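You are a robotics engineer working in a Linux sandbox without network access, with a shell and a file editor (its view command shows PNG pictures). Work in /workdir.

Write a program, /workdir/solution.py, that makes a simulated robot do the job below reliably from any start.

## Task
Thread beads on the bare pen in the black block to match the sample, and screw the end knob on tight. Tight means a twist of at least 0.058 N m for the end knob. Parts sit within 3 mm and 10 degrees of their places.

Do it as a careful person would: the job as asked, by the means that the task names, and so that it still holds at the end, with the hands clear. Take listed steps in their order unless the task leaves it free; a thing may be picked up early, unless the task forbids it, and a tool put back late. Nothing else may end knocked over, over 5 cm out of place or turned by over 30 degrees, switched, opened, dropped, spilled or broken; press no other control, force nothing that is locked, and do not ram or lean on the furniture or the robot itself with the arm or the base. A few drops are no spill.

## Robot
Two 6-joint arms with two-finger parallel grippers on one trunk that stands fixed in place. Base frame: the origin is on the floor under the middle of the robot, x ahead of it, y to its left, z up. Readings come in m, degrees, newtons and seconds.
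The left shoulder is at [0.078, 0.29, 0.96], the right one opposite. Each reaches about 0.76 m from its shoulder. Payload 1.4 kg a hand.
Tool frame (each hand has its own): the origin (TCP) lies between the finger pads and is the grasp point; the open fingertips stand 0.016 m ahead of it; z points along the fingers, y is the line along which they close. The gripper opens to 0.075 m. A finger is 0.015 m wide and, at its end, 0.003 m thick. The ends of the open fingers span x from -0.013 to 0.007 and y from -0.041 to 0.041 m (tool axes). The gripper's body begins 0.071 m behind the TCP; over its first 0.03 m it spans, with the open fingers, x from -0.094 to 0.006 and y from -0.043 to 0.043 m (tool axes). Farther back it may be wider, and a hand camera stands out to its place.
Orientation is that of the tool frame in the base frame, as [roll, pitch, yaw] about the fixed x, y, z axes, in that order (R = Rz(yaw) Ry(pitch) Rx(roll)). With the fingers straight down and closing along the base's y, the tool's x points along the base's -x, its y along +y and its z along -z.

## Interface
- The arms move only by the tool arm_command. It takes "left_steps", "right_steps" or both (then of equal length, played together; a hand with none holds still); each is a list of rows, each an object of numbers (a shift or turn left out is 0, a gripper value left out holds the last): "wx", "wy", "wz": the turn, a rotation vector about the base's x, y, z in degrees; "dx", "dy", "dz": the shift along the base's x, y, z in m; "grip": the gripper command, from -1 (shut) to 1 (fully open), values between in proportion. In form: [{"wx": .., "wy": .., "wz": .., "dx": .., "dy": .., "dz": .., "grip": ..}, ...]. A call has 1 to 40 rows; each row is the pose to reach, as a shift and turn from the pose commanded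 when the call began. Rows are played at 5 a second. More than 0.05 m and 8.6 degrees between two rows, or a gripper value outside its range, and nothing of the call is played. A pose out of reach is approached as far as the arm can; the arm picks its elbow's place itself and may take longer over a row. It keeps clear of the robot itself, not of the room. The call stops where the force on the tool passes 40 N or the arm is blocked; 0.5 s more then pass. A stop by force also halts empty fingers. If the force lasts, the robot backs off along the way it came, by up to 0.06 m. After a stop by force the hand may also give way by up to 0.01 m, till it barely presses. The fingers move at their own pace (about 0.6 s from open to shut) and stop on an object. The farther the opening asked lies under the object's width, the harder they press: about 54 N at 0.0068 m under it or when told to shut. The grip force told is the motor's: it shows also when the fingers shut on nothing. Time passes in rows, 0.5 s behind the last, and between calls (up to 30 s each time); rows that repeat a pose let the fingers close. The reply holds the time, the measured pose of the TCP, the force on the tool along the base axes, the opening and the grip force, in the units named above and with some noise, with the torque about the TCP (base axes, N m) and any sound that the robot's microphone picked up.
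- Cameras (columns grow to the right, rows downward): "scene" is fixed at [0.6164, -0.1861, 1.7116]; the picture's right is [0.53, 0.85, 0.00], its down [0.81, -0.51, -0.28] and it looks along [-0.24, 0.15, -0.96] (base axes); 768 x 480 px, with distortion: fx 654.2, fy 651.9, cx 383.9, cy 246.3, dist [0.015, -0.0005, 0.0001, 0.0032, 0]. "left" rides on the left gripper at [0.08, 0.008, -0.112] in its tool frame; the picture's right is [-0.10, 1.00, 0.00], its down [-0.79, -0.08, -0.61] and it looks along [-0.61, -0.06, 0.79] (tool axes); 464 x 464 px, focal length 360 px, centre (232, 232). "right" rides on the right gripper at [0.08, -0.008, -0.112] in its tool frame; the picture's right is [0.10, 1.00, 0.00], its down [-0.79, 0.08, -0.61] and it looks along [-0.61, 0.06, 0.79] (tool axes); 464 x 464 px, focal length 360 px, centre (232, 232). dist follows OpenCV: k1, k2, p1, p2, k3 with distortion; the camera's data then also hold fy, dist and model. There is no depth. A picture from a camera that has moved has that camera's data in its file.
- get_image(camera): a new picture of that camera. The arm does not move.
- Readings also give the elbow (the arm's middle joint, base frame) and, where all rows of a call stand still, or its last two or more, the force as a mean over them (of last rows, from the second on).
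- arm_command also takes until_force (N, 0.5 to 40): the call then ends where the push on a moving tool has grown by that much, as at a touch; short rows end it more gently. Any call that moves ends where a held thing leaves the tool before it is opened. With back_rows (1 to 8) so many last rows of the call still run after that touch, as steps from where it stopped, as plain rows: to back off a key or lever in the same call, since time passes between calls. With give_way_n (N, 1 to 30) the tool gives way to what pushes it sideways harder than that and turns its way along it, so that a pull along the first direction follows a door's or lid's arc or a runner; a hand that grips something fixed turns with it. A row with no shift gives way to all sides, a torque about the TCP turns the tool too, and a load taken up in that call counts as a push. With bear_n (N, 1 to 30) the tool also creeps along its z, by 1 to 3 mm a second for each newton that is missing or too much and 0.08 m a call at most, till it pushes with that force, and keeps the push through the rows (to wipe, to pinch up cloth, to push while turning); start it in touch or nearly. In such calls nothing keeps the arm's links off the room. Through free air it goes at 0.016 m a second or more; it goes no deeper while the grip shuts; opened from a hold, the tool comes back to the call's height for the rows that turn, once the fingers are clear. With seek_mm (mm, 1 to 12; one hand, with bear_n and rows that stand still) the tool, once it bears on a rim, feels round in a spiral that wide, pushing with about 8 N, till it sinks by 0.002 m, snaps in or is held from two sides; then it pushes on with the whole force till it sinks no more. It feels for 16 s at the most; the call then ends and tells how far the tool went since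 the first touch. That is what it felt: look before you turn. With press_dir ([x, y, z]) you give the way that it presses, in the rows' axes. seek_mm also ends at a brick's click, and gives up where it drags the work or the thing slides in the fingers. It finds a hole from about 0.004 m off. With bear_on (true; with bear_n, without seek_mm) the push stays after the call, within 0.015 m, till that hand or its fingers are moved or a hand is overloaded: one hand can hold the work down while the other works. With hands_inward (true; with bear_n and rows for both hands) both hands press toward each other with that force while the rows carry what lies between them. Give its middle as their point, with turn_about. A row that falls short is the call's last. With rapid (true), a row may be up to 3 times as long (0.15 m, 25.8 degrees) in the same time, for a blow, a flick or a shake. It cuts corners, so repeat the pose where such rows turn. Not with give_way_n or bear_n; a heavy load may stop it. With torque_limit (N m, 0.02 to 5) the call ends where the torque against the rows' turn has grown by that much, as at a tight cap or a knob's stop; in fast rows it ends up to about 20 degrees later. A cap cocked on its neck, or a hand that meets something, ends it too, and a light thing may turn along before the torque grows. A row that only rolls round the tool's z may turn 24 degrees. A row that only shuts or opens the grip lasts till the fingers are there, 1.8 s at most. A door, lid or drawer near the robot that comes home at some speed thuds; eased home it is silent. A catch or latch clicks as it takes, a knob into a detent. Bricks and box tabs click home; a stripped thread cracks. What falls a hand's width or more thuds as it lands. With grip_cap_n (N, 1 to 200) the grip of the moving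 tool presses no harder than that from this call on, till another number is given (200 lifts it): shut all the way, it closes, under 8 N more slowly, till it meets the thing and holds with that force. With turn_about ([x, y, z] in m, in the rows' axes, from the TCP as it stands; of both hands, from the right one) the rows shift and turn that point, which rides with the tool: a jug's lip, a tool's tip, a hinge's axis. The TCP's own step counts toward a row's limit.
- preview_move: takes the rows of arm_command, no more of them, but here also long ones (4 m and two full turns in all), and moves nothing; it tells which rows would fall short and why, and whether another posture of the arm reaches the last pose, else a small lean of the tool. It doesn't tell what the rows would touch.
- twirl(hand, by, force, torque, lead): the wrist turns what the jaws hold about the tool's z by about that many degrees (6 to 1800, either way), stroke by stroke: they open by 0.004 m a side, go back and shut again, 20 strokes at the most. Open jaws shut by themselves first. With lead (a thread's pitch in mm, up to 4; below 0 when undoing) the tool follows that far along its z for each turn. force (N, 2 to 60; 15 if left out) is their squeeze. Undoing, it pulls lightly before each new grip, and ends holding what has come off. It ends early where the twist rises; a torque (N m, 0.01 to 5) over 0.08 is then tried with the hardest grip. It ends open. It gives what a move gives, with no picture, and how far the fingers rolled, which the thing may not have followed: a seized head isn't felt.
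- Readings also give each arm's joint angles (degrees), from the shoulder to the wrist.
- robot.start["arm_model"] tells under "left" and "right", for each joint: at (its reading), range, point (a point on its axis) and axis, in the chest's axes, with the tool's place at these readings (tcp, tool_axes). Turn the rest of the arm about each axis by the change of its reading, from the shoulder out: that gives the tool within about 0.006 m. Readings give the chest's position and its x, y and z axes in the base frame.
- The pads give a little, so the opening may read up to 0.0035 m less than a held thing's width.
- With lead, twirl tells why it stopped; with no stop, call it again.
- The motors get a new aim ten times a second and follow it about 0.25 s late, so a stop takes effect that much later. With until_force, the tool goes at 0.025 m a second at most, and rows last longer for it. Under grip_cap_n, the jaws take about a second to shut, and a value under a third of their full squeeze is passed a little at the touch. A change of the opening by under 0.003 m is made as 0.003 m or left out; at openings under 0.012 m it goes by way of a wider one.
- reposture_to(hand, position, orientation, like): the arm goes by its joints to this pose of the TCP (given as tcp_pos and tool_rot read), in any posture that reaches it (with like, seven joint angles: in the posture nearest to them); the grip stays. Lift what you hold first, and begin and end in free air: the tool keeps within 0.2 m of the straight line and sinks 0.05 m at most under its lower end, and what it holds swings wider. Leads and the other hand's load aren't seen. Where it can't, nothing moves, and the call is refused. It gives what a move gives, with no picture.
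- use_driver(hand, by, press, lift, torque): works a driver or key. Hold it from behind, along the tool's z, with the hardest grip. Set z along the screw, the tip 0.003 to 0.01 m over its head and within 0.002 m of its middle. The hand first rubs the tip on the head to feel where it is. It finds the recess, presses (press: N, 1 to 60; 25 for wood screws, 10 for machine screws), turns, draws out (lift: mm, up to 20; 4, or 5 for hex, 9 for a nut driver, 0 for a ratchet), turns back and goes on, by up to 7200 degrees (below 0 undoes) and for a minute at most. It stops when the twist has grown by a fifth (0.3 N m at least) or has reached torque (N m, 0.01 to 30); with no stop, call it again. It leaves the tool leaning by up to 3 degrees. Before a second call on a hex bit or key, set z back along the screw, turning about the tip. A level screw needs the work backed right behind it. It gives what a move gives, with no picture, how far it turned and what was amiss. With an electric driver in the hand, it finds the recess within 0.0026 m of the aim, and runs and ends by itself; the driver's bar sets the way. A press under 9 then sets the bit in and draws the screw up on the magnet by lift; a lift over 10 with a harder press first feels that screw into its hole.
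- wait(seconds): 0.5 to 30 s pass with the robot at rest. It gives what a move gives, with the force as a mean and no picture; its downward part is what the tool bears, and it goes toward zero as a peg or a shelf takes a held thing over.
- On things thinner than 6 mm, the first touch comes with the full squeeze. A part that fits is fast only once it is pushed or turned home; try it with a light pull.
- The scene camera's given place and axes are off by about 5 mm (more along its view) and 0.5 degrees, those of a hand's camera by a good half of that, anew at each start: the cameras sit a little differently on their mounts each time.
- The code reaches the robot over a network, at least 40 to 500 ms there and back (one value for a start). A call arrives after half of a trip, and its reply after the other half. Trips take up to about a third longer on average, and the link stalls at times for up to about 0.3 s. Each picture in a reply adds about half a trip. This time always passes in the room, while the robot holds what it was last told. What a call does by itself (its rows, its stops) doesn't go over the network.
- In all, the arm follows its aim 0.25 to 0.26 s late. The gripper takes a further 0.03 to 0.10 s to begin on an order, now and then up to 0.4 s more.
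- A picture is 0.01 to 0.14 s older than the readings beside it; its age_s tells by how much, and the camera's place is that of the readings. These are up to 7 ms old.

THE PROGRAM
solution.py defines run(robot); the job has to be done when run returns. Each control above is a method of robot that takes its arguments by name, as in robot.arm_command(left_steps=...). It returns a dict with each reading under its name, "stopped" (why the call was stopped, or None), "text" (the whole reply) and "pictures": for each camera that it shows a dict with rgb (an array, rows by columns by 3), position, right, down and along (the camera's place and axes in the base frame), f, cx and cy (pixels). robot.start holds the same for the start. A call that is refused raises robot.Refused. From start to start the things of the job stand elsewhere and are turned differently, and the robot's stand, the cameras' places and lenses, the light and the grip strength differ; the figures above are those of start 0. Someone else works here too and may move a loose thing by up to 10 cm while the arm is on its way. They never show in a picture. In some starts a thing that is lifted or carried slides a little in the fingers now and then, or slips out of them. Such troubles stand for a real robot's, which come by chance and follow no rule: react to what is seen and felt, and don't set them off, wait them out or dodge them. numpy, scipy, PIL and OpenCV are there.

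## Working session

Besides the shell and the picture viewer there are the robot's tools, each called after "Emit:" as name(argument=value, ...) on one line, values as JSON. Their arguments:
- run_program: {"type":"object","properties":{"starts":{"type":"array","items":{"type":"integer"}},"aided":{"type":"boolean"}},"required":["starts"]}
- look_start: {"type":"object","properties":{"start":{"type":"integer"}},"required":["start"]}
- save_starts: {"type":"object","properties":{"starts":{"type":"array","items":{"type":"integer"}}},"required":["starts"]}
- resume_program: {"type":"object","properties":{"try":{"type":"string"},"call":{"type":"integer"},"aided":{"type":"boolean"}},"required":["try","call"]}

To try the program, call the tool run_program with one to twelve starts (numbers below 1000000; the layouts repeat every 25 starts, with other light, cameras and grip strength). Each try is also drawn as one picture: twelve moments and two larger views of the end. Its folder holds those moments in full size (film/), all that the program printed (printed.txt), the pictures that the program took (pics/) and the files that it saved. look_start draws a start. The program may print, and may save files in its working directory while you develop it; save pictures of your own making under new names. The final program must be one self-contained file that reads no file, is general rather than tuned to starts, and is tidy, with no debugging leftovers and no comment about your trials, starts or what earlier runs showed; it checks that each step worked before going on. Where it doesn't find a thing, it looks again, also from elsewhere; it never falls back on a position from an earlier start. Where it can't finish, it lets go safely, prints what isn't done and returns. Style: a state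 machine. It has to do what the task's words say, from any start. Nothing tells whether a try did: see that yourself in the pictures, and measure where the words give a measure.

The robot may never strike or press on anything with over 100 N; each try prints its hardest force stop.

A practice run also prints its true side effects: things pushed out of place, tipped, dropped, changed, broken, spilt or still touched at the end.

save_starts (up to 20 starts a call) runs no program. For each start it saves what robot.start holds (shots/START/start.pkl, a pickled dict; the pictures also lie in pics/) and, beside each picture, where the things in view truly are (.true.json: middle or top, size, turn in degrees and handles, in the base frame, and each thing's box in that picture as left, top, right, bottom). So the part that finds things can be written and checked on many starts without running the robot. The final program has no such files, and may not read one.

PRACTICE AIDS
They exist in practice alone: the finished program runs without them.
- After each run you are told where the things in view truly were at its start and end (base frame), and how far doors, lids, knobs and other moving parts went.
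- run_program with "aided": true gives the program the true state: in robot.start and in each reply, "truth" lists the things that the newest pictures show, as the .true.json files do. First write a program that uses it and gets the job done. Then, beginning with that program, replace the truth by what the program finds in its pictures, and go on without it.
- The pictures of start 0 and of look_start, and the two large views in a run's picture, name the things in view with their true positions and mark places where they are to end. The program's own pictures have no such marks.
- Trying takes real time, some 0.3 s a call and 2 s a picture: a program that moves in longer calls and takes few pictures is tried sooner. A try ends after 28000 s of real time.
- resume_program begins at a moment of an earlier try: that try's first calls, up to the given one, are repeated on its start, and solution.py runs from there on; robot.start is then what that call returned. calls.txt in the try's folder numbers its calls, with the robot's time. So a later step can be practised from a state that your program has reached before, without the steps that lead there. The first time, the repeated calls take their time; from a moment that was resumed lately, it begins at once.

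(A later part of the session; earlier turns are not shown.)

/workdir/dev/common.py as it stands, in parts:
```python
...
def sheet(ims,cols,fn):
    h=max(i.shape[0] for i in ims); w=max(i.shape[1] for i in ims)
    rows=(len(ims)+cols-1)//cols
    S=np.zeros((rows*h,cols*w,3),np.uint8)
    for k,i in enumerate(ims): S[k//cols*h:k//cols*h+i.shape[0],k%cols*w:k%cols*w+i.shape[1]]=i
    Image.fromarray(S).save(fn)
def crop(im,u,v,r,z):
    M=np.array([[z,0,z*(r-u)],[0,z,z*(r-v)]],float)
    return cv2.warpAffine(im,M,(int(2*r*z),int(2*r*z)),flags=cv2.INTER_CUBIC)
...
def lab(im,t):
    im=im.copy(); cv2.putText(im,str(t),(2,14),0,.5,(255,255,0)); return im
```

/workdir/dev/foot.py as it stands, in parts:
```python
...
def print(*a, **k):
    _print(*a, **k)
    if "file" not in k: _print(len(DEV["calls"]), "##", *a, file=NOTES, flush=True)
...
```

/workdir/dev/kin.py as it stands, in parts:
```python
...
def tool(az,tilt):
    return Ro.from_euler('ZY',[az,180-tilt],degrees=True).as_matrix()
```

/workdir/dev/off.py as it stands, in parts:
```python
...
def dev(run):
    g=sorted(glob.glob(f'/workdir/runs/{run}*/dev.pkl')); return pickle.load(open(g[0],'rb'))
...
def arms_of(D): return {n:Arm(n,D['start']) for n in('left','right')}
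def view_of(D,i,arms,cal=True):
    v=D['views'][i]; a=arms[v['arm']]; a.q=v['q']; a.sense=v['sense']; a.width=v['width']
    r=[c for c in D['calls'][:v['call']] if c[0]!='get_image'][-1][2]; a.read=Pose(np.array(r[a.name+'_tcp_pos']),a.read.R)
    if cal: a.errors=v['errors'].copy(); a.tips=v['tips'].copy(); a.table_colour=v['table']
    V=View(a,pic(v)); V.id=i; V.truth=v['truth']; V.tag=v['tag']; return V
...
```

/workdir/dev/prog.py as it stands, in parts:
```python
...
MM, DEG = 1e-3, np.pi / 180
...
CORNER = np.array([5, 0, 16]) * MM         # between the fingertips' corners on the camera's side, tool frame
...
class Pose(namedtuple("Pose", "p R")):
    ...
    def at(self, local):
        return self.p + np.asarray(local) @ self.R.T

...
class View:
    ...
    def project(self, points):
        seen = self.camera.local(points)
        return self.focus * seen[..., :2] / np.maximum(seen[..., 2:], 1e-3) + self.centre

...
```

```bash
cd /workdir; sed -n 1,330p src/g_job.py
```

```text
# ---------------------------------------------------------------- the job

# Survey views: ahead of and beside the work's middle (m), the hand's swing and tilt (degrees).
SIGHTS = [(-0.06, -0.22, 0, 10), (0.08, -0.22, 30, 20), (0.18, -0.08, 15, 12), (-0.10, -0.05, -20, 5),
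          (0.06, 0, 25, 30), (0.19, 0.03, -10, 12), (-0.02, 0, 0, 18), (0.08, 0.18, -35, 20),
          (-0.08, 0.16, 10, 10), (0.01, 0.08, -45, 25)]
# A picking hand's tilt, swing and roll (degrees); the awkward ones serve only where no usual one does.
USUAL = list(product((-30, -20, -10, 10, 20, 25, 30, 35, 40, 45, 48, 51, 54), range(-120, 121, 10), [0]))
AWKWARD = list(product([*range(-35, 0, 5), *range(5, 40, 5), *range(40, 61, 2)], range(-120, 121, 5), (0, -20, 20, -30, 30)))
ABOVE = 55 * MM * UP                                            # from where it looks at its part
TRIALS = np.array([0, 0, 0.9, -0.9, 0, 1.5, -1.5]) * MM         # lengthwise offsets of the tries at the rod
Grasp = namedtuple("Grasp", "arm azimuth tilt roll opening")
Post = namedtuple("Post", "cost azimuth pose balls")            # a place to watch a pen from
Threading = namedtuple("Threading", "cost azimuth watch")


def strain(q):
    """A cost that grows as the arm stretches, which makes it less precise."""
    return max(0, 65 - q[2] / DEG) / 10 + max(0, 38 - q[2] / DEG) / 2


def tower(place):
    return [np.r_[place[:2], height, 13 * MM] for height in np.arange(COLLAR - 25 * MM, TIP + 5 * MM, 10 * MM)]


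def grip_point(kind, tilt, roll=0.0):
    """Where a part's middle lies in the tool frame when the fingertips reach round its foot."""
    height = max(1.6 * MM, 0.32 * kind.half, abs(np.sin(roll) * np.sin(tilt)) * (kind.radius + 4.5 * MM))
    lowest = np.array([0 if roll else -1.5 * MM * np.sign(tilt), 0, height - kind.half])
    return hand_pose(lowest, 0, tilt, CORNER if tilt > 0 else HEEL, roll).local(np.zeros(3)) * [1, 0, 1]


class Job:
    """The state machine: each state is a method that returns the next one."""

    TRIES = 7                           # at one step
    TURNS = 9                           # of the knob at the most

    def __init__(self, robot):
        self.rig = Rig(robot)
        self.arms, self.ground = self.rig.arms, self.rig.ground
        self.things = []
        self.pen = self.tip = self.sample = None
        self.order, self.done = [], 0
        self.posts, self.ways, self.tried = {}, {}, []
        self.thing = self.grasp = self.held = None
        self.in_doubt = False           # whether the next part may be on the rod already
        self.twists, self.turned = [], 0.0      # at the end of each stroke on the knob, and their sum of angles
        self.tight = self.verified = False
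        self.failures, self.searches = Counter(), 0

    def run(self):
        state = self.survey
        while state:
            try:
                state = state()
            except (Trouble, self.rig.robot.Refused) as trouble:
                print(f"{state.__name__}: {trouble}")
                self.failures[state.__name__, self.done] += 1
                spent = self.failures[state.__name__, self.done] >= self.TRIES
                state = self.finish if spent else self.recover

    @property
    def kind(self):
        return self.order[self.done]

    @property
    def seat(self):
        """The height of the top of what is threaded."""
        return COLLAR + sum(2 * kind.half for kind in self.order[:self.done])

    def rest(self, number):
        """Where the middle of a part belongs."""
        tops = np.cumsum([2 * kind.half for kind in self.order])
        return flat(self.pen) + (COLLAR + tops[number] - self.order[number].half) * UP

    @property
    def foot(self):
        """The point about which the pen leans in its socket."""
        return flat(self.pen) + (TABLE + 6 * MM) * UP

    # ------------------------------------------------------------ looking around

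    def survey(self):
        """Look over the table from many poses, calibrate the arms and find everything."""
        views = []
        for arm in self.arms:
            self.rig.anchor(arm)
            for bearing in (50, 25, -5):
                self.rig.travel(arm, arm.home(bearing * DEG), OPEN)
                views.append(self.rig.look(arm))
        self.ground.carve(views, self.arms)
        self.ground.solid[:] = False
        self.ground.measure()
        beads = [found[0].place for kind in BEADS[1:] if (found := gather(spot(views, kind), kind, 45, least=2))]
        if not beads:
            raise Trouble("no beads in view")
        views += self.look_around(flat(np.mean(beads, axis=0)) + TABLE * UP, SIGHTS)
        for arm in self.arms:
            find_fingertips(arm, [view for view in views if view.arm is arm])
        for view in views:
            view.place()
        calibrate(self.arms, views)
        self.ground.clear()
        self.update_things(views)
        return self.read_sample

    def look_around(self, middle, sights):
        ahead, views = unit(flat(middle)), []
        for arm in self.arms:
            self.rig.park(self.rig.other(arm))
            for far, beside, swing, tilt in sights:
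                target = middle + far * ahead + beside * arm.inward * np.cross(UP, ahead)
                pose = self.overview(arm, target, swing * DEG * arm.inward, tilt * DEG)
                if pose is not None:
                    self.rig.travel(arm, pose, OPEN)
                    views.append(self.rig.look(arm))
        return views

    def overview(self, arm, target, swing, tilt):
        """A high pose that looks at a target, as near to the given swing and tilt as there is room."""
        changes = sorted(product(range(-75, 76, 15), range(0, 41, 5)), key=lambda c: abs(c[0]) + 3 * c[1])
        for more_swing, more_tilt in np.radians(changes):
            angles = arm.bearing(target) + swing + more_swing, tilt + more_tilt
            near = arm.facing(target, *angles, 0)
            pose = arm.facing(target, *angles, (near.at(CORNER)[2] - CRUISE - 0.02) / (near.R @ GAZE)[2])
            q = arm.solve(pose)
            if (q is not None and arm.distance(pose.p) > 0.19 and self.rig.gap(arm, q, OPEN) > 0.05
                    and self.ground.room(arm.balls(q, OPEN), self.rig.towers) > 0.04):
                return pose
        return None

    def update_things(self, views):
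        """Take the pen, the sample, the loose parts and the obstacles from new views."""
        things = take_stock(views)
        for barrel in [thing for thing in things if thing.kind is BARREL][1::-1]:
            top = np.array([flat(barrel.place) + 22 * MM * heading(a) + (TABLE + BLOCK) * UP for a in range(6)])
            colour = np.median([sample(s.view.colour, s.view.project(top)[None]) for s in barrel.sightings], axis=(0, 1, 2))
            if WOOD.likeness(colour) > 0.5:
                self.sample = barrel.place
            elif colour[2] < -0.6 and (self.pen is None or norm(barrel.place - self.pen) > 4 * MM):
                self.pen, self.tip = barrel.place, flat(barrel.place) + TIP * UP
        if self.pen is None or self.sample is None:
            raise Trouble("the bare pen or the sample is not in view")
        fresh = [Thing(thing.kind, thing.place) for thing in things if thing.kind in PARTS and norm(thing.place - self.pen) < 0.45]
        self.things = fresh + [old for old in self.things if seen_empty(views, old.place) == 0
                               and all(norm(old.place - new.place) > 0.02 for new in fresh)]
        self.rig.towers = tower(self.pen) + tower(self.sample)
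        self.ground.carve(views, self.arms)
        self.ground.forget([self.pen, self.sample], self.things)
        self.ground.measure()
        self.posts, self.ways = {arm: self.find_posts(arm, self.pen, TIP - 30 * MM) for arm in self.arms}, {}

    def find_posts(self, arm, place, height):
        """The poses from which an arm's camera sees a pen from the side, the best first."""
        target, posts = flat(place) + height * UP, []
        for distance, swing in product((0.25, 0.29, 0.33, 0.38, 0.44), np.radians(range(-100, 101, 5))):
            azimuth = arm.bearing(place) + swing
            for tilt in np.radians([40, 33]):
                pose = arm.facing(target, azimuth, tilt, distance)
                q = arm.solve(pose)
                if q is not None and self.in_sight(pose.times(arm.mount()).p, target):
                    balls = arm.balls(q, OPEN)
                    if self.ground.room(balls, self.rig.towers) > 0.015 and arm.distance(pose.p) > 0.17:
                        posts.append(Post(12 * (distance - 0.25) + 0.1 * abs(swing) + strain(q), azimuth, pose, balls))
                        break
        return sorted(posts, key=lambda post: post.cost)

    def side_views(self, place, count):
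        """Close views of a pen from different sides."""
        views, azimuths = [], []
        for arm in sorted(self.arms, key=lambda each: each.distance(place)):
            self.rig.park(self.rig.other(arm))
            for post in self.find_posts(arm, place, COLLAR + 30 * MM) if len(views) < count else []:
                if len(views) < count and all(abs(wrap(post.azimuth - azimuth)) > 27 * DEG for azimuth in azimuths):
                    self.rig.travel(arm, post.pose, OPEN)
                    views.append(self.rig.look(arm))
                    azimuths.append(post.azimuth)
        if not views:
            raise Trouble("no pose gives a side view")
        return views

    def in_sight(self, eye, target):
        """Whether the other pen stands neither before nor behind the one that is looked at."""
        side = unit(np.cross(UP, target - eye))
        return max(abs(side @ (place - eye)) for place in (self.pen, self.sample)) > 0.035

    def read_pen(self, place, count):
        """The beads on a finished pen from the collar up, or None if they are not clear."""
        views = self.side_views(place, count)
        for view in views:
            barrel = trace(view, BARREL, place, view.pixels(10 * MM, place))
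            view.camera = view.camera.moved(place - view.on_plane(barrel.pixel, place))
        kinds, scores = zip(*read_stack(views, place))
        note("  stack", [(k.name, round(s, 2)) for k, s in zip(kinds, scores)])
        return list(kinds) if min(scores) > 0.3 else None

    def read_sample(self):
        beads = self.read_pen(self.sample, 2 + self.failures["read_sample", 0])
        if beads is None:
            raise Trouble("the sample's beads are not clear")
        self.order = beads + [KNOB]
        print("sample:", ", ".join(kind.name for kind in self.order))
        return self.choose

    def search(self):
        """Look over the table again, each time from other poses."""
        self.searches += 1
        wider = 1 + 0.15 * self.failures["choose", self.done]
        sights = np.array(SIGHTS[self.searches % 2::2]) * [wider, wider, 1, 1]
        sights += np.random.default_rng(self.searches).uniform(-1, 1, sights.shape) * [0.03, 0.03, 15, 3]
        self.update_things(self.look_around(flat(self.pen) * 0.9 + TABLE * UP, sights))
        return self.inspect if self.in_doubt else self.pending

    @property
    def pending(self):
        """The state that begins the first step that is not done."""
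        if not self.order:
            return self.read_sample
        return self.choose if self.done < len(self.order) else self.verify if self.tight else self.screw

    def seated(self, view, number, lift=0.0):
        """How far from its nominal place a view shows a threaded bead, or None if it is not there."""
        kind, rest = self.order[number], self.rest(number) + lift * UP
        place = view.on_plane(trace(view, kind, rest, view.pixels(8 * MM, rest)).pixel, rest)
        note("  seated", view.id, kind.name, (place - rest) * 1e3, "%.2f" % match([view], kind, place))
        return place - rest if match([view], kind, place) > 0.3 and abs(place - rest)[2] < 5 * MM else None

    def inspect(self):
        """See whether the part that left the fingers got onto the pen."""
        loose = sum(thing.kind is self.kind for thing in self.things)
        self.in_doubt = False
        if loose >= self.order[self.done:].count(self.kind):
            return self.choose
        if self.kind is KNOB or all(self.seated(view, self.done) is not None for view in self.side_views(self.pen, 2)):
            return self.advance
        return self.choose

    def verify(self):
        """Compare the finished pen with the sample."""
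        if self.read_pen(self.pen, 2 + self.failures["verify", self.done]) != self.order[:-1]:
            raise Trouble("the pen does not look like the sample")
        self.verified = True
        return self.finish

    # ------------------------------------------------------------ picking

    def choose(self):
        """Choose the next part, the arm and the hand's direction."""
        for angles in (USUAL, AWKWARD):
            plans = [(cost + self.afterwards(grasp), grasp, thing) for thing in self.things if thing.kind is self.kind
                     for cost, grasp in self.grasps(thing, angles)]
            for _, grasp, thing in sorted(plans, key=lambda plan: plan[0]):
                arm, azimuth, tilt, roll, opening = grasp
                if self.rig.can_descend(arm, hand_pose(thing.place, azimuth, tilt, grip_point(thing.kind, tilt, roll), roll), opening):
                    self.grasp, self.thing = grasp, thing
                    note("  chose", self.thing.place * 1e3, roll / DEG, self.grasp.arm.name, (self.grasp.azimuth - self.grasp.arm.bearing(self.thing.place)) / DEG, self.grasp.tilt / DEG, self.grasp.opening * 1e3)
                    self.tried.append(grasp)
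                    return self.pick
        raise Trouble(f"no {self.kind.name} is in view and within reach")

    def afterwards(self, grasp):
        """The cost of what follows from a grasp; one that cannot thread has to put its part down."""
        way = None if grasp.roll else self.threading(grasp.arm, grasp.tilt)
        repeats = sum(each.arm is grasp.arm and abs(each.azimuth - grasp.azimuth) < 15 * DEG for each in self.tried)
        return 3 * repeats + (way.cost if way else 20)

    def grasps(self, thing, angles):
        """The ways to take a part, each with its cost."""
        others = self.rig.towers + [np.r_[other.place, other.kind.radius] for other in self.things if other is not thing]
        for arm, (tilt, swing, roll) in product(self.arms, np.radians(angles)):
            azimuth = arm.bearing(thing.place) + swing
            pose = hand_pose(thing.place, azimuth, tilt, grip_point(thing.kind, tilt, roll), roll)
            q = arm.solve(pose, 2 * DEG)
            if q is None or not self.ground.shows(pose.times(arm.mount()).p + ABOVE, thing.place, others):
                continue
            for spare, penalty in ((21 * MM, 0), (11 * MM, 2)):
                opening = 2 * thing.kind.radius + spare
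                room = self.ground.room(arm.balls(q, opening), others, int(thing.raised))
                if room > 0:
                    cost = (abs(tilt / DEG - 36) + abs(swing / DEG) / 5) / 8 + 2 * abs(roll) * spare / MM + strain(q) / 2
                    yield cost + penalty + 0.5 * max(0, 10 - room / MM), Grasp(arm, azimuth, tilt, roll, opening)
                if room > 10 * MM:
                    break

    def pick(self):
        """Close in on the part under the hand's camera, take it and lift it.

        A view from above and the height at which the fingertips touch down give the part's place;
        the flat view from between the fingers only centres it sideways.
        """
        arm, azimuth, tilt, roll, opening = self.grasp
        thing, kind, offset = self.thing, self.kind, grip_point(self.kind, tilt, roll)
        self.rig.park(self.rig.other(arm))
        self.rig.travel(arm, hand_pose(thing.place + ABOVE, azimuth, tilt, offset, roll), opening)
        self.things.remove(thing)
        above = self.sight(thing.place, 15 * MM)
        if above.share < (0.2 if kind is KNOB else 0.6) or kind.oddness(above.colour) > 1.3:
            raise Trouble(f"the {kind.name} is no longer where it was")
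        place = above.view.at_height(above.pixel, thing.place[2])
        self.rig.land(arm, offset, place + 22 * MM * UP, 3 * MM, 3 * MM)
        self.rig.hover(arm, offset, place, 2.5 * MM, 2.5 * MM)
        height = self.rig.touch_down(arm) + kind.half
        if abs(height - place[2]) > 6 * MM:
            raise Trouble("the fingertips meet something at another height than the part's foot")
        place = above.view.at_height(above.pixel, height)
        close = self.sight(place, 3 * MM)
        if close.share > 0.6:
            side = close.view.across(place)
            place += side * (side @ (close.view.on_plane(close.pixel, place) - place))
        self.rig.land(arm, offset, place, 1.3 * MM, 0.9 * MM)
        if norm((place - arm.pose.at(offset)) * [1, 1, 0.5 if roll else 1]) > 3 * MM:
            raise Trouble("the fingers do not get to the part")
        if roll:                        # the lower finger holds an open hand too high
            self.rig.grip(arm, 2 * kind.radius + 3 * MM)
            self.rig.touch_down(arm)
            note("  rolled", (place - arm.pose.at(offset)) * 1e3, arm.width, self.rig.look(arm).id)
        self.rig.grip(arm, 0)
        self.held = arm.pose.local(place) * [1, 0, 1]
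        self.check_hold()
        self.rig.rise(arm)
        return self.set_down if roll or not self.threading(arm, tilt) else self.align

    def sight(self, place, reach):
        """The picking hand's sighting of its part within reach of a place."""
        view, kind = self.rig.look(self.grasp.arm), self.kind
        mask = np.maximum(view.standing(), np.maximum(view.mask(kind), 0.4 * (kind is KNOB)))
        seen = examine(view, kind, place, view.pixels(reach, place), mask)
        if reach > 5 * MM:
            seen = examine(view, kind, view.at_height(seen.pixel, place[2]), 3, mask)
```

```bash
cd /workdir; sed -n 330,610p src/g_job.py; cat dev/foot.py; cat dev/x_far.py
```

```text
            seen = examine(view, kind, view.at_height(seen.pixel, place[2]), 3, mask)
        note("  sight", view.id, kind.name, view.at_height(seen.pixel, place[2]) * 1e3, "%.2f %.2f" % (seen.share, kind.oddness(seen.colour)), seen.pixel - view.project(place))
        return seen

    def holding(self):
        return -1 * MM < 2 * self.kind.radius - self.grasp.arm.width < 4 * MM

    def check_hold(self):
        if not self.holding():
            raise Trouble(f"the fingers do not hold the {self.kind.name}")

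    # ------------------------------------------------------------ threading

    def over_pen(self, arm, azimuth, tilt, height, offset):
        """The joints that hold a part on the pen's axis at a height, if there is room for the arm."""
        q = arm.solve(hand_pose(flat(self.pen) + height * UP, azimuth, tilt, offset))
        if q is None or self.ground.room(arm.balls(q, AJAR), tower(self.sample)) < 12 * MM:
            return None
        return q

    def threading(self, arm, tilt):
        """The hand's azimuth over the pen and a pose from which the other hand can watch."""
        key = arm, tilt, self.done, self.failures["align", self.done]
        if key not in self.ways:
            self.ways[key] = self.plan_threading(arm, tilt) if tilt > 19 * DEG else None
        return self.ways[key]

    def plan_threading(self, arm, tilt):
        offset, ways = grip_point(self.kind, tilt), []
        wanted = (135 + 5 * (self.failures["align", self.done] % 3)) * DEG
        for swing in range(-30, 71, 10):
            azimuth = arm.bearing(self.pen) + swing * DEG * arm.inward
            path = [self.over_pen(arm, azimuth, tilt, height, offset) for height in (TIP + 0.04, TIP + 0.01, self.seat)]
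            if all(q is not None for q in path):
                busy = np.vstack([arm.balls(q, AJAR) for q in path])
                for post in self.posts[self.rig.other(arm)]:
                    error = abs(abs(wrap(azimuth - post.azimuth)) - wanted)
                    if error < 18 * DEG:
                        cost = abs(swing - 22) / 40 + strain(path[1]) + post.cost + (error / (9 * DEG)) ** 2
                        ways.append((cost, azimuth, post, busy))
        for cost, azimuth, post, busy in sorted(ways, key=lambda way: way[0]):
            if gap_between(post.balls, busy) > 0.03:
                return Threading(cost, azimuth, post.pose)
        return None

    def rod_offset(self, views):
        """How far across some like views the rod's tip lies from the pen's axis, and how much higher."""
        side = views[0].across(self.tip)
        bead = self.seated(views[0], self.done - 1) if TIP - self.seat < 20 * MM else None
        if bead is None and self.kind is KNOB:
            raise Trouble("the top bead is not in its place")
        guess, reach = (np.zeros(3), 9 * MM) if bead is None else (bead, 1.5 * MM)
        offset, clear = find_rod(views, self.foot, self.tip + flat(guess), self.seat + 2 * MM, reach)
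        note("  ", views[-1].id, "rod %.1f %.3f" % ((guess @ side + offset) * 1e3, clear))
        if clear > 0.01:
            return guess + offset * side
        if bead is None:
            raise Trouble(f"the {views[0].arm.name} camera does not show the rod")
        return guess

    def measure(self, plate):
        """Where the held part has to go to sit on the rod's tip, as both cameras see it.

        The plate is the watching camera's picture from before the part came down.
        """
        arm, kind = self.grasp.arm, self.kind
        own, watch = self.rig.look(arm), self.rig.look(plate.arm)
        DEV.setdefault("fits", []).append(dict(view=watch.id, own=own.id, plate=plate.id, part=arm.pose.at(self.held), kind=kind.name, tip=self.tip, seat=self.seat, done=self.done))
        shift, rod = find_held(watch, plate, arm, kind, arm.pose.at(self.held)), self.rod_offset([plate, watch])
        sides = np.array([own.across(self.tip), plate.across(self.tip)])
        offsets = np.sum(sides * [self.rod_offset([own]), rod - shift], axis=1)
        level = np.r_[np.linalg.solve(sides[:, :2], offsets), 0]
        height = plate.on_plane(plate.project(self.tip + rod - shift), self.tip + level)[2] if rod[2] else TIP
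        return flat(self.tip) + level + (height + kind.half) * UP

    def align(self):
        """Carry the part over the rod and line it up with the tip."""
        arm, tilt = self.grasp.arm, self.grasp.tilt
        way, watcher = self.threading(arm, tilt), self.rig.other(arm)
        if way is None:
            raise Trouble("there is no room over the pen")
        note("  thread", (way.azimuth - arm.bearing(self.pen)) / DEG, wrap(way.azimuth - azimuth_of(way.watch.R[:, 2])) / DEG, way.cost, norm(way.watch.times(watcher.mount()).p - self.tip))
        self.rig.park(watcher)
        self.rig.travel(arm, hand_pose(self.tip + 40 * MM * UP, way.azimuth, tilt, self.held))
        self.rig.travel(watcher, way.watch, OPEN)
        plate, trial = self.rig.look(watcher), TRIALS[self.failures["align", self.done]] * heading(way.azimuth)
        target, targets = self.tip + self.kind.half * UP, []
        for tolerance in [3 * MM] + [0.4 * MM] * 6:
            self.check_hold()
            self.rig.hover(arm, self.held, target, 11 * MM if self.kind is KNOB else 7 * MM, tolerance)
            targets.append(self.measure(plate) + trial)
            target = np.median(targets[-3:], axis=0)
            miss = target - arm.crossing(self.held, target[2])
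            note("  miss %.2f" % (norm(miss) * 1e3), (targets[-1] - self.tip) * 1e3)
            if norm(miss) < 0.5 * MM and norm(flat(targets[-1] - target)) < 1 * MM:
                self.set_on_rod(target[2])
                return self.lower
        raise Trouble("the part does not line up with the rod")

    def set_on_rod(self, height):
        """Sink the part past the height at which the rod's tip would stop it."""
        arm, knob = self.grasp.arm, self.kind is KNOB
        self.in_doubt = True
        self.rig.sink(arm, self.held, height - (7 * MM if knob else 12 * MM))
        note("  sunk", (arm.pose.at(self.held) - flat(self.tip) - height * UP) * 1e3)
        if not (self.knob_caught(height) if knob else arm.pose.at(self.held)[2] < height - 5 * MM):
            self.in_doubt = False
            raise Trouble(f"the {self.kind.name} did not go onto the rod")

    def knob_caught(self, height):
        """Try the knob with a pull to over the height at which it meets the tip: the pen has to follow."""
        arm = self.grasp.arm
        pull = max(0, height + 8 * MM - arm.pose.at(self.held)[2])
        self.rig.follow(arm, self.rig.line(arm, arm.pose, arm.pose.moved(pull * UP)))
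        lift = arm.pose.at(self.held)[2] - height + 4 * MM
        note("  deep %.1f" % (lift * 1e3))
        if self.seated(self.rig.look(arm), self.done - 1, lift) is None:
            return False
        self.rig.sink(arm, self.held, height - 7 * MM)
        return True

    def lower(self):
        """Take the part down the rod, which stands the pen upright, and let go."""
        arm = self.grasp.arm
        start, place = arm.pose, arm.pose.at(self.held)
        height = min(place[2], self.rest(self.done)[2] + 3 * MM)
        end = flat(place + (self.foot - place) * (place[2] - height) / (place[2] - self.foot[2])) + height * UP
        if self.kind is KNOB:
            end = flat(self.pen) + (place[2] - 2 * MM) * UP
        self.held = None
        self.rig.follow(arm, self.rig.line(arm, start, start.moved(end - place)))
        self.let_go(arm)
        return self.confirm

    def let_go(self, arm):
        self.rig.grip(arm, min(arm.width + 12 * MM, OPEN))
        if self.grasp and arm is self.grasp.arm:
            self.held = None
        self.rig.rise(arm)

    def confirm(self):
        if self.kind is not KNOB and self.seated(self.rig.look(self.rig.other(self.grasp.arm)), self.done) is None:
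            raise Trouble(f"the {self.kind.name} bead is not on the pen")
        return self.advance

    def advance(self):
        print(f"the {self.kind.name} is on the rod")
        self.done, self.tried, self.in_doubt = self.done + 1, [], False
        return self.pending

    # ------------------------------------------------------------ screwing

    def stroke_plan(self):
        """The arm, tilt and azimuths of the widest clockwise stroke round the pen."""
        plans = []
        for arm, tilt in product(self.arms, np.radians([40, 35, 45, 30, 50])):
            azimuths = arm.bearing(self.pen) - np.radians(np.arange(-60, 61, 5))
            free = [all(self.over_pen(arm, azimuth, tilt, height, grip_point(KNOB, tilt)) is not None
                        for height in (TIP, TIP + 10 * MM)) for azimuth in azimuths]
            for first, count in product(range(len(azimuths)), (15, 13, 11, 9, 7)):
                if sum(free[first:first + count]) == count:
                    cost = -count + abs(first + count // 2 - 12) / 3 + abs(tilt / DEG - 40) / 5 + 5 * arm.distance(self.pen)
                    plans.append((cost, arm, tilt, azimuths[first:first + count]))
        if not plans:
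            raise Trouble("there is no room to turn the knob")
        return min(plans, key=lambda plan: plan[0])[1:]

    def screw(self):
        """Turn the knob stroke by stroke until four strokes running meet the twist asked for.

        Most of a stroke is made with a light grip that slips on the seated knob, so that the loose
        block cannot be dragged far; only its last degrees are made with the full grip.
        """
        for each in self.arms:
            self.rig.park(each)
        arm, tilt, azimuths = self.stroke_plan()
        note("  stroke", arm.name, tilt / DEG, (azimuths[[0, -1]] - arm.bearing(self.pen)) / DEG)
        offset, knob = grip_point(KNOB, tilt), self.rest(-1) + 1.5 * MM * UP
        self.rig.travel(arm, hand_pose(knob + 20 * MM * UP, azimuths[0], tilt, offset), AJAR)
        bead = self.seated(self.rig.look(arm), len(self.order) - 2)
        if bead is None:
            raise Trouble("the pen is not where it was")
        knob[2] += bead[2]

        def swing(angles, lift):
            self.rig.follow(arm, [self.rig.joints(arm, hand_pose(knob + lift * UP, angle, tilt, offset)) for angle in angles])

        while self.turned < self.TURNS * 2 * np.pi and not self.tight:
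            self.rig.land(arm, offset, knob, 2 * MM, 1.5 * MM)
            self.rig.grip(arm, 0, 14)
            note("  grip", (arm.pose.at(offset) - knob) * 1e3, arm.width * 1e3, DEV['calls'][-1][2][arm.name + '_grasp_force'])
            if not 11 * MM < arm.width < 16 * MM:
                self.done -= arm.width < 8 * MM
                raise Trouble("the fingers do not hold the knob")
            swing(azimuths[1:-3], -3 * MM)
            self.rig.grip(arm, 0)
            swing(azimuths[-3:], -3 * MM)
            self.twists.append(arm.twist)
            self.turned += np.ptp(azimuths)
            self.tight = len(self.twists) > 8 and min(self.twists[-4:]) - np.median(self.twists[:-4]) > TIGHT
            note("stroke", len(self.twists), "twist %.2f" % (arm.twist - np.median(self.twists)), (arm.pose.at(offset) - knob) * 1e3)
            self.rig.grip(arm, AJAR)
            swing(azimuths[::-1], 6 * MM)
        self.rig.rise(arm)
        return self.verify if self.tight else self.finish

    # ------------------------------------------------------------ troubles and the end

    def free_spots(self):
        """Places on the bare table, those within the easiest reach of both arms first."""
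        places = [flat(self.pen) + TABLE * UP - distance * heading(azimuth_of(self.pen) + swing)
                  for distance, swing in product(np.arange(0.11, 0.3, 0.03), np.radians(range(-90, 91, 15)))]
        for place in sorted(places, key=lambda each: max(abs(arm.distance(each) - 0.4) for arm in self.arms)):
            if all(norm(place - thing.place) > 0.05 for thing in self.things) and self.ground.bare(place, 0.025):
                yield place

    def set_down(self):
        """Stand the held part on a free spot."""
        arm, _, tilt, roll, _ = self.grasp
        others = [np.r_[other.place, other.kind.radius] for other in self.things] + self.rig.towers
        for place, swing in product(self.free_spots(), np.radians([0, 25, -25])):
            place = place + self.kind.half * UP
            pose = hand_pose(place, arm.bearing(place) + swing, tilt, self.held, roll)
            q = arm.solve(pose)
            if (q is not None and self.ground.room(arm.balls(q, AJAR) + [0, 0, 0.01, 0.01], others) > -1 * MM
                    and self.rig.can_descend(arm, pose, AJAR)):
                self.rig.park(self.rig.other(arm))
                self.rig.travel(arm, pose.moved(8 * MM * UP))
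                self.rig.sink(arm, self.held, place[2] - 2 * MM)
                self.things.append(Thing(self.kind, flat(arm.pose.at(self.held)) + place[2] * UP))
                self.let_go(arm)
                return self.search if self.failures["align", self.done] else self.choose
        raise Trouble("there is no free spot on the table")

    def holder(self):
        """The arm that carries a part, if one does."""
        return self.grasp.arm if self.held is not None and self.holding() else None

    def recover(self):
        """Get the hands clear, then try again or look at how things stand."""
        holder = self.holder()
        if holder and self.kind is KNOB and norm(holder.pose.at(self.held) - self.tip) < 0.03:
            self.rig.anchor(holder)
            if self.knob_caught(TIP + KNOB.half):
                return self.lower
        for arm in self.arms:
            self.rig.anchor(arm)
            if arm is not holder:
                self.rig.grip(arm, max(AJAR, arm.width))
            self.rig.rise(arm)
        if holder:
            return self.set_down if self.failures["align", self.done] % 3 == 0 else self.align
        self.held = None
        return self.search if self.posts else self.survey

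    def finish(self):
        """Put down what is still held, clear the hands and tell how far the job got."""
        for arm in self.arms:
            try:
                if arm is self.holder():
                    self.rig.rise(arm)
                    self.set_down()
                self.let_go(arm)
                self.rig.park(arm)
            except (Trouble, self.rig.robot.Refused) as trouble:
                print(f"finish: {trouble}")
        left = [f"threading the {kind.name}" for kind in self.order[self.done:]] if self.order else ["threading"]
        left += ["tightening the knob"] * (not self.tight) + ["the check against the sample"] * (not self.verified)
        print("not done: " + ", ".join(left) if left else "done: the beads match the sample and the knob is tight")


def run(robot):
    Job(robot).run()


# ---- dev only
import pickle, sys, traceback, time, resource
np.set_printoptions(precision=1, suppress=True, linewidth=200)
DEV = dict(calls=[], views=[], notes=[])
class Logged:
    def __init__(s, r): s._r = r; s.start = r.start; s.Refused = r.Refused; DEV['start'] = r.start; DEV['truth'] = r.start.get('truth')
    def __getattr__(s, fn):
        def call(**k):
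            r = getattr(s._r, fn)(**k)
            DEV['calls'].append((fn, k, {a: b for a, b in r.items() if a != 'pictures'}))
            if 'truth' in r: DEV['truth'] = r['truth']
            ex = [l for l in r['text'].split('\n') if l and not l.startswith(('left_', 'right_', 'chest', 'clock', 'taken', 'head pan', 'left joints allow', 'right joints allow'))]
            if ex or r.get('stopped'): print('  !!', len(DEV['calls']), r.get('stopped'), str(ex)[:200])
            return r
        return call
NOTES = open("notes.txt", "w")
def note(*a): print(len(DEV["calls"]), *a, file=NOTES, flush=True)
_print = print
def print(*a, **k):
    _print(*a, **k)
    if "file" not in k: _print(len(DEV["calls"]), "##", *a, file=NOTES, flush=True)
_vi = View.__init__
def _view(s, arm, picture):
    _vi(s, arm, picture); s.id = len(DEV['views'])
    p = dict(picture); p['rgb'] = cv2.imencode('.png', p['rgb'])[1]
    DEV['views'].append(dict(arm=arm.name, q=arm.q, sense=arm.sense, width=arm.width, picture=p, truth=DEV['truth'], call=len(DEV['calls']),
        tag=[f.name for f in traceback.extract_stack()[-6:-2]], errors=arm.errors.copy(), tips=arm.tips.copy(), table=arm.table_colour))
_run = run
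def run(robot):
    View.__init__ = _view; t = time.time(); c = time.process_time()
    try: _run(Logged(robot))
    except Exception: traceback.print_exc(file=sys.stdout)
    finally:
        print('calls', len(DEV['calls']), 'views', len(DEV['views']), 'real %.0f cpu %.0f rss %d' % (time.time() - t, time.process_time() - c, resource.getrusage(0).ru_maxrss / 1024), resource.getrlimit(resource.RLIMIT_AS), resource.getrlimit(resource.RLIMIT_CPU))
        pickle.dump(DEV, open('dev.pkl', 'wb'))

_rs = Job.read_sample
def _far(self):
    self.order = [BEADS[i] for i in (0, 1, 2, 3, 4, 0)] + [KNOB]
    T = sorted([t for t in self.things if t.kind is BEADS[0]], key=lambda t: t.place[0])
    self.keep = T[0]
    return self.choose
Job.read_sample = _far
_ch = Job.choose
def _choose(self):
    for t in self.things:
        if t.kind is BEADS[0] and 0.64 < t.place[0] < 0.69 and abs(t.place[1]) < 0.02: t.kind = BEADS[6]
    return _ch(self)
Job.choose = _choose
Job.align = lambda self: self.finish
Job.TRIES = 3
```

```bash
cd /workdir; for s in 110 135; do echo == $s; cat runs/036_start$s/notes.txt | cut -c1-170 | head -90; done; cat dev/w39.py; cat dev/off.py
```

```text
== 110
58   chose [731.9 -49.1 744. ] -29.999999999999996 right 14.999999999999998 56.0 24.800000000000004
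61   sight 26 gold [734.9 -46.3 744. ] 1.00 0.29 [-4.2  4.4]
62     land [-2.  -1.3 -4.6] [-0.9 -0.9  0. ]
63     land [-0.1 -0.7 -0.1] [-0.  -0.7  0. ]
64     land [ 0.   0.8 -2.4] [0.7 1.1 0. ]
65     touch 0.89 740.1 [3.2, 1.3, 2.5]
66     touch 0.90 738.9 [-13.8, -4.8, 4.0]
67     touch 0.78 739.2 [-8.9, -3.3, 4.9]
68   sight 27 gold [726.  -57.2 743.2] 0.94 0.86 [ 4.9 -5.2]
69     land [-1.3  0.3 -5.2] [0.2 0.9 0. ]
70     land [-0.9 -1.2 -1.9] [-0.4 -1.   0. ]
71     land [-0.4 -0.2 -1.9] [ 0.1 -0.   0. ]
72     land [-1.6 -0.8 -1.9] [-1.1 -0.6  0. ]
73     land [-0.3 -0.4 -1.9] [ 0.2 -0.2  0. ]
74     land [-0.3  0.1 -1.8] [0.2 0.3 0. ]
75     land [-0.3 -1.  -2. ] [ 0.3 -0.8  0. ]
77     touch 0.17 738.8 [-6.2, -2.2, 4.6]
78   rolled [-1.  -0.9  1.4] 0.0164 28
79 ## pick: the fingers do not hold the gold
106   chose [740.4 -70.6 744. ] -29.999999999999996 right 0.0 58.00000000000001 24.800000000000004
109   sight 39 gold [739.7 -71.9 744. ] 1.00 0.36 [-0.5 -2.4]
110     land [-0.7 -3.1 -4.4] [ 0.4 -2.6  0. ]
111     land [-0.4 -1.3 -5.8] [ 1.1 -0.7  0. ]
112     land [-2.8 -1.2 -6.3] [-1.2 -0.6  0. ]
113     land [2.3 1.  3.2] [1.5 0.6 0. ]
114     land [-0.1 -0.1  2.7] [-0.8 -0.4  0. ]
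115     land [1.3 0.8 1. ] [1.  0.7 0. ]
116     touch 0.25 739.1 [-1.8, 0.5, 2.8]
117   sight 40 gold [723.6 -82.1 743.1] 0.88 0.82 [ 6.2 -6. ]
118     land [-0.7 -0.2 -4.8] [0.7 0.3 0. ]
119     land [-0.9 -1.1 -2.4] [-0.2 -0.8  0. ]
120     land [-1.3 -0.6 -2. ] [-0.7 -0.4  0. ]
121     land [-1.  -1.5 -2. ] [-0.4 -1.2  0. ]
122     land [-0.1 -0.1 -2. ] [0.5 0.1 0. ]
123     land [-0.6 -0.1 -2. ] [-0.1  0.2  0. ]
124     land [-1.6 -1.  -2.1] [-1.  -0.7  0. ]
126     touch 0.30 739.0 [-2.8, -2.3, 2.8]
127     touch -0.02 739.1 [-0.8, -0.1, 3.1]
128   rolled [-2.2 -0.8  1. ] 0.017 41
129 ## pick: the fingers do not hold the gold
156   chose [749.1 -80.1 744. ] 29.999999999999996 right -14.999999999999998 56.0 24.800000000000004
159   sight 52 gold [748.2 -78.6 744. ] 1.00 0.39 [ 2.8 -2.6]
160     land [-2.1  2.1 -6.9] [-0.4  2.7  0. ]
161     land [-0.2  0.1 -1.5] [0.2 0.2 0. ]
162     land [-1.8 -0.7  0.8] [-2.  -0.8  0. ]
163     touch 0.72 739.5 [-4.8, -1.6, 3.1]
164     touch 0.01 739.0 [1.6, 0.7, 2.4]
165   sight 53 gold [736.9 -75.6 743. ] 0.81 0.40 [ 0.5 -4.7]
166     land [-0.3 -1.3 -4.9] [ 1.1 -0.8  0. ]
167     land [-1.1  0.5 -2.2] [-0.4  0.7  0. ]
168     land [-1.9  0.8 -3.1] [-1.   1.1  0. ]
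169     land [-1.6 -0.6 -2.4] [-0.9 -0.4  0. ]
170     land [-0.8 -0.1 -2.4] [-0.1  0.2  0. ]
171     land [-0.4 -1.  -2. ] [ 0.2 -0.8  0. ]
172     land [-1.  -1.5 -2.8] [-0.2 -1.2  0. ]
174     touch 0.28 740.5 [-13.9, -4.3, 5.9]
175     touch 0.06 740.6 [3.6, 1.6, 4.5]
176   rolled [-0.2 -3.8 -0.8] 0.0164 54
177 ## pick: the fingers do not hold the gold
181 ## not done: threading the gold, threading the purple, threading the white, threading the pink, threading the teal, threading the gold, threading the knob, tightening
181 ## calls 181 views 55 real 170 cpu 22 rss 294 (-1, -1) (-1, -1)
== 135
58   chose [733.2 -48.5 744. ] -29.999999999999996 right 14.999999999999995 56.0 24.800000000000004
61   sight 26 gold [733.8 -47.9 744. ] 1.00 0.19 [-0.8  0.8]
62     land [-0.8 -1.6 -3.1] [ 0.  -1.3  0. ]
63     land [-0.5 -1.7 -2.7] [ 0.2 -1.5  0. ]
64     land [0.6 0.2 0.5] [0.4 0.1 0. ]
65     touch 0.45 740.0 [0.3, 0.5, 3.6]
66     touch 0.01 739.8 [-8.1, -2.1, 4.4]
67   sight 27 gold [725.1 -58.7 743.8] 0.97 0.85 [ 4.7 -4. ]
68     land [-0.2 -0.3 -2.7] [0.6 0.  0. ]
69     land [-1.8 -0.4 -2.5] [-1.  -0.1  0. ]
70     land [-2.  -0.5 -3.6] [-0.9 -0.1  0. ]
71     land [-1.3  0.  -2.4] [-0.7  0.3  0. ]
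72     land [-0.1  0.2 -2. ] [0.5 0.4 0. ]
73     land [-0.3  1.1 -2.1] [0.3 1.3 0. ]
74     land [-0.9 -0.5 -2.1] [-0.3 -0.2  0. ]
76     touch 0.26 739.7 [-4.0, -1.4, 4.0]
77     touch 0.15 739.5 [-11.6, -3.4, 5.1]
78   rolled [-0.2 -1.4  1.2] 0.0172 28
79 ## pick: the fingers do not hold the gold
106   chose [739.  -58.2 744. ] -29.999999999999996 right 10.000000000000002 56.0 24.800000000000004
109   sight 39 gold [739.7 -57.8 744. ] 1.00 0.40 [-0.8  0.5]
110     land [-0.1 -0.2 -3. ] [0.7 0.1 0. ]
111     land [ 0.1 -1.3 -0.7] [ 0.2 -1.2  0. ]
112     land [-2.2 -0.1 -2.9] [-1.4  0.2  0. ]
113     land [ 0.1  0.4 -0. ] [0.2 0.4 0. ]
114     touch 0.47 739.8 [-5.6, -1.7, 4.3]
115     touch 0.73 740.6 [0.3, 1.4, 3.7]
116   sight 40 gold [731.4 -66.5 744.6] 1.00 0.85 [ 3.3 -3.3]
117     land [-2.8 -0.4 -6.6] [-0.9  0.3  0. ]
118     land [ 0.5 -0.  -1.5] [0.9 0.2 0. ]
119     land [ 0.2  0.4 -1.8] [0.7 0.6 0. ]
120     land [-0.7  0.6 -1.4] [-0.3  0.7  0. ]
121     land [-0.5 -0.7 -1.3] [-0.1 -0.6  0. ]
122     land [-0.6 -0.5 -1.3] [-0.2 -0.3  0. ]
123     land [-0.5  0.7 -1.1] [-0.2  0.8  0. ]
125     touch 0.38 739.8 [-7.9, -2.4, 4.2]
126     touch 0.33 739.8 [-8.7, -2.3, 5.0]
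127   rolled [-1.4  0.3  1.8] 0.0172 41
128 ## pick: the fingers do not hold the gold
155   chose [746.9 -61.6 744. ] -29.999999999999996 right 10.000000000000002 58.00000000000001 24.800000000000004
158   sight 52 gold [746.7 -59.6 744. ] 1.00 0.30 [2.5 3.6]
159     land [-2.5 -0.1 -4.3] [-1.4  0.3  0. ]
160     land [ 1.2  0.1 -1.3] [1.5 0.2 0. ]
161     land [-0.1  0.5 -0.5] [0.1 0.6 0. ]
162     touch 0.61 740.2 [-0.5, -0.5, 4.8]
163     touch 0.79 740.3 [4.2, 1.4, 3.0]
164   sight 53 gold [735.1 -74.8 744.3] 0.78 0.81 [-0.7 -6.9]
165     land [-0.6 -2.4 -3.8] [ 0.5 -2.   0. ]
166     land [ 0.2 -0.3 -1.5] [ 0.6 -0.1  0. ]
167     land [-0.8 -0.7 -1.8] [-0.3 -0.5  0. ]
168     land [-0.3 -0.7 -1.7] [ 0.2 -0.5  0. ]
169     land [-1.   0.  -1.8] [-0.5  0.2  0. ]
170     land [-0.3  0.  -1.6] [0.2 0.2 0. ]
171     land [-0.7 -0.2 -1.7] [-0.2  0.   0. ]
173     touch 0.22 740.0 [4.0, 1.5, 2.6]
174   rolled [-0.8 -0.1  1.3] 0.0164 54
175 ## pick: the fingers do not hold the gold
179 ## not done: threading the gold, threading the purple, threading the white, threading the pink, threading the teal, threading the gold, threading the knob, tightening
179 ## calls 179 views 55 real 170 cpu 22 rss 295 (-1, -1) (-1, -1)
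from off import *
ims=[]
for run,ids in (('035_start110',(71,83,95)),('035_start142',(75,))):
    D=dev(run); A=arms_of(D)
    for i in ids:
        V=view_of(D,i,A); a=V.arm
        u,v=V.project(V.tool.at(CORNER)); ims.append(lab(crop(V.rgb,u,v,55,4)[::-1,::-1],i))
        g=[t['centre'] for t in V.truth if 'gold' in t['name'] and t['centre'][2]<.8]
        print(i,g,V.tool.at(CORNER)*1e3,a.q/DEG,a.errors[12:15]*1e3)
        c=D['views'][i]['call']
        for k in range(c,c+10):
            fn,kw,r=D['calls'][k]
            if 'grip_cap_n' in kw: print('   grip',r[a.name+'_gripper_width']); break
a=A['right']; sh,up,fo,dr=a.links; print(90-np.angle(fo/up)/DEG,abs(up),abs(fo),abs(dr),a.wrist)
sheet(ims,4,'a.png')
import sys,glob,pickle,time; sys.path.insert(0,'/workdir/dev')
from prog import *
import prog
from common import sheet,crop,lab
np.set_printoptions(precision=2,suppress=True,linewidth=220)
def dev(run):
    g=sorted(glob.glob(f'/workdir/runs/{run}*/dev.pkl')); return pickle.load(open(g[0],'rb'))
def pic(v):
    p=dict(v['picture']); p['rgb']=cv2.imdecode(p['rgb'],1); return p
def arms_of(D): return {n:Arm(n,D['start']) for n in('left','right')}
def view_of(D,i,arms,cal=True):
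    v=D['views'][i]; a=arms[v['arm']]; a.q=v['q']; a.sense=v['sense']; a.width=v['width']
    r=[c for c in D['calls'][:v['call']] if c[0]!='get_image'][-1][2]; a.read=Pose(np.array(r[a.name+'_tcp_pos']),a.read.R)
    if cal: a.errors=v['errors'].copy(); a.tips=v['tips'].copy(); a.table_colour=v['table']
    V=View(a,pic(v)); V.id=i; V.truth=v['truth']; V.tag=v['tag']; return V
def things(D,n=None):
    T={}
    for t in [D['start'].get('truth',[])]+[v['truth'] or [] for v in D['views'][:n]]:
        for x in t: T[x['name'],tuple(x['centre'])]=x
    return list(T.values())
def half(im): return cv2.resize(im,None,fx=.5,fy=.5,interpolation=cv2.INTER_AREA)
STARTS=(100,101,103,108,110,112,117,119,120)
def calibrated(s):
    C=pickle.load(open('/workdir/dev/cal21.pkl','rb'))[s]; D=dev('021_start%d'%s); A=arms_of(D)
    for n,a in A.items(): a.errors,a.tips=C[n]
    return D,A,[view_of(D,i,A,0) for i in range(len(D['views']))]
```

```bash
cd /workdir/dev; cat > w41.py <<'E'
from off import *
ims=[]
for run,ids in (('036_start110',(27,28,40,41)),('036_start135',(27,28,40,41))):
    D=dev(run); A=arms_of(D)
    for i in ids:
        V=view_of(D,i,A); a=V.arm
        u,v=V.project(V.tool.at(CORNER)); ims.append(lab(crop(V.rgb,u,v,60,3)[::-1,::-1],i))
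        g=[np.array(t['centre'])*1e3 for t in V.truth if 'gold' in t['name'] and t['centre'][2]<.8]
        print(i,g,V.tool.at(CORNER)*1e3,a.q/DEG,a.errors[12:15]*1e3)
sheet(ims,4,'a.png')
E
python w41.py; ls /workdir/runs/036_start110 /workdir/runs/036_start110/film
```

```text
27 [array([733., -39., 744.]), array([661.,   0., 744.])] [739.32 -45.06 744.44] [ 20.22  86.19  30.31   4.98  76.72 -35.03] [ 3.   -2.33 -2.81]
28 [array([733., -39., 744.]), array([661.,   0., 744.])] [736.03 -43.84 742.4 ] [ 20.51  83.45  37.33  -0.57  77.1  -34.94] [ 3.   -2.33 -2.81]
40 [array([742., -60., 744.]), array([661.,   0., 744.])] [738.98 -72.26 744.54] [ 21.49  81.37  41.06  -2.64  91.95 -25.01] [ 3.   -2.33 -2.81]
41 [array([742., -60., 744.]), array([661.,   0., 744.])] [742.35 -69.07 742.77] [ 21.83  82.38  40.7   -4.9   92.39 -24.9 ] [ 3.   -2.33 -2.81]
27 [array([734., -38., 744.]), array([661.,   0., 744.])] [735.22 -47.22 745.13] [ 20.16  84.22  33.84   4.09  76.58 -35.09] [ 3.02 -2.25 -1.67]
28 [array([734., -38., 744.]), array([661.,   0., 744.])] [733.36 -45.55 743.21] [ 20.27  82.6   38.61  -0.27  76.6  -35.05] [ 3.02 -2.25 -1.67]
40 [array([740., -48., 744.]), array([661.,   0., 744.])] [742.37 -56.88 745.99] [ 20.29  86.25  29.52   6.05  81.53 -31.69] [ 3.02 -2.25 -1.67]
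41 [array([740., -48., 744.]), array([661.,   0., 744.])] [739.68 -58.49 743.47] [ 20.31  83.41  36.68   0.69  81.72 -31.58] [ 3.02 -2.25 -1.67]
/workdir/runs/036_start110:
calls.txt
dev.pkl
film
film.png
notes.txt
pics
printed.txt
solution.py

/workdir/runs/036_start110/film:
00_0s.png
01_28s.png
02_51s.png
03_83s.png
04_109s.png
05_145s.png
06_187s.png
07_237s.png
08_285s.png
09_363s.png
10_437s.png
11_523s.png
```

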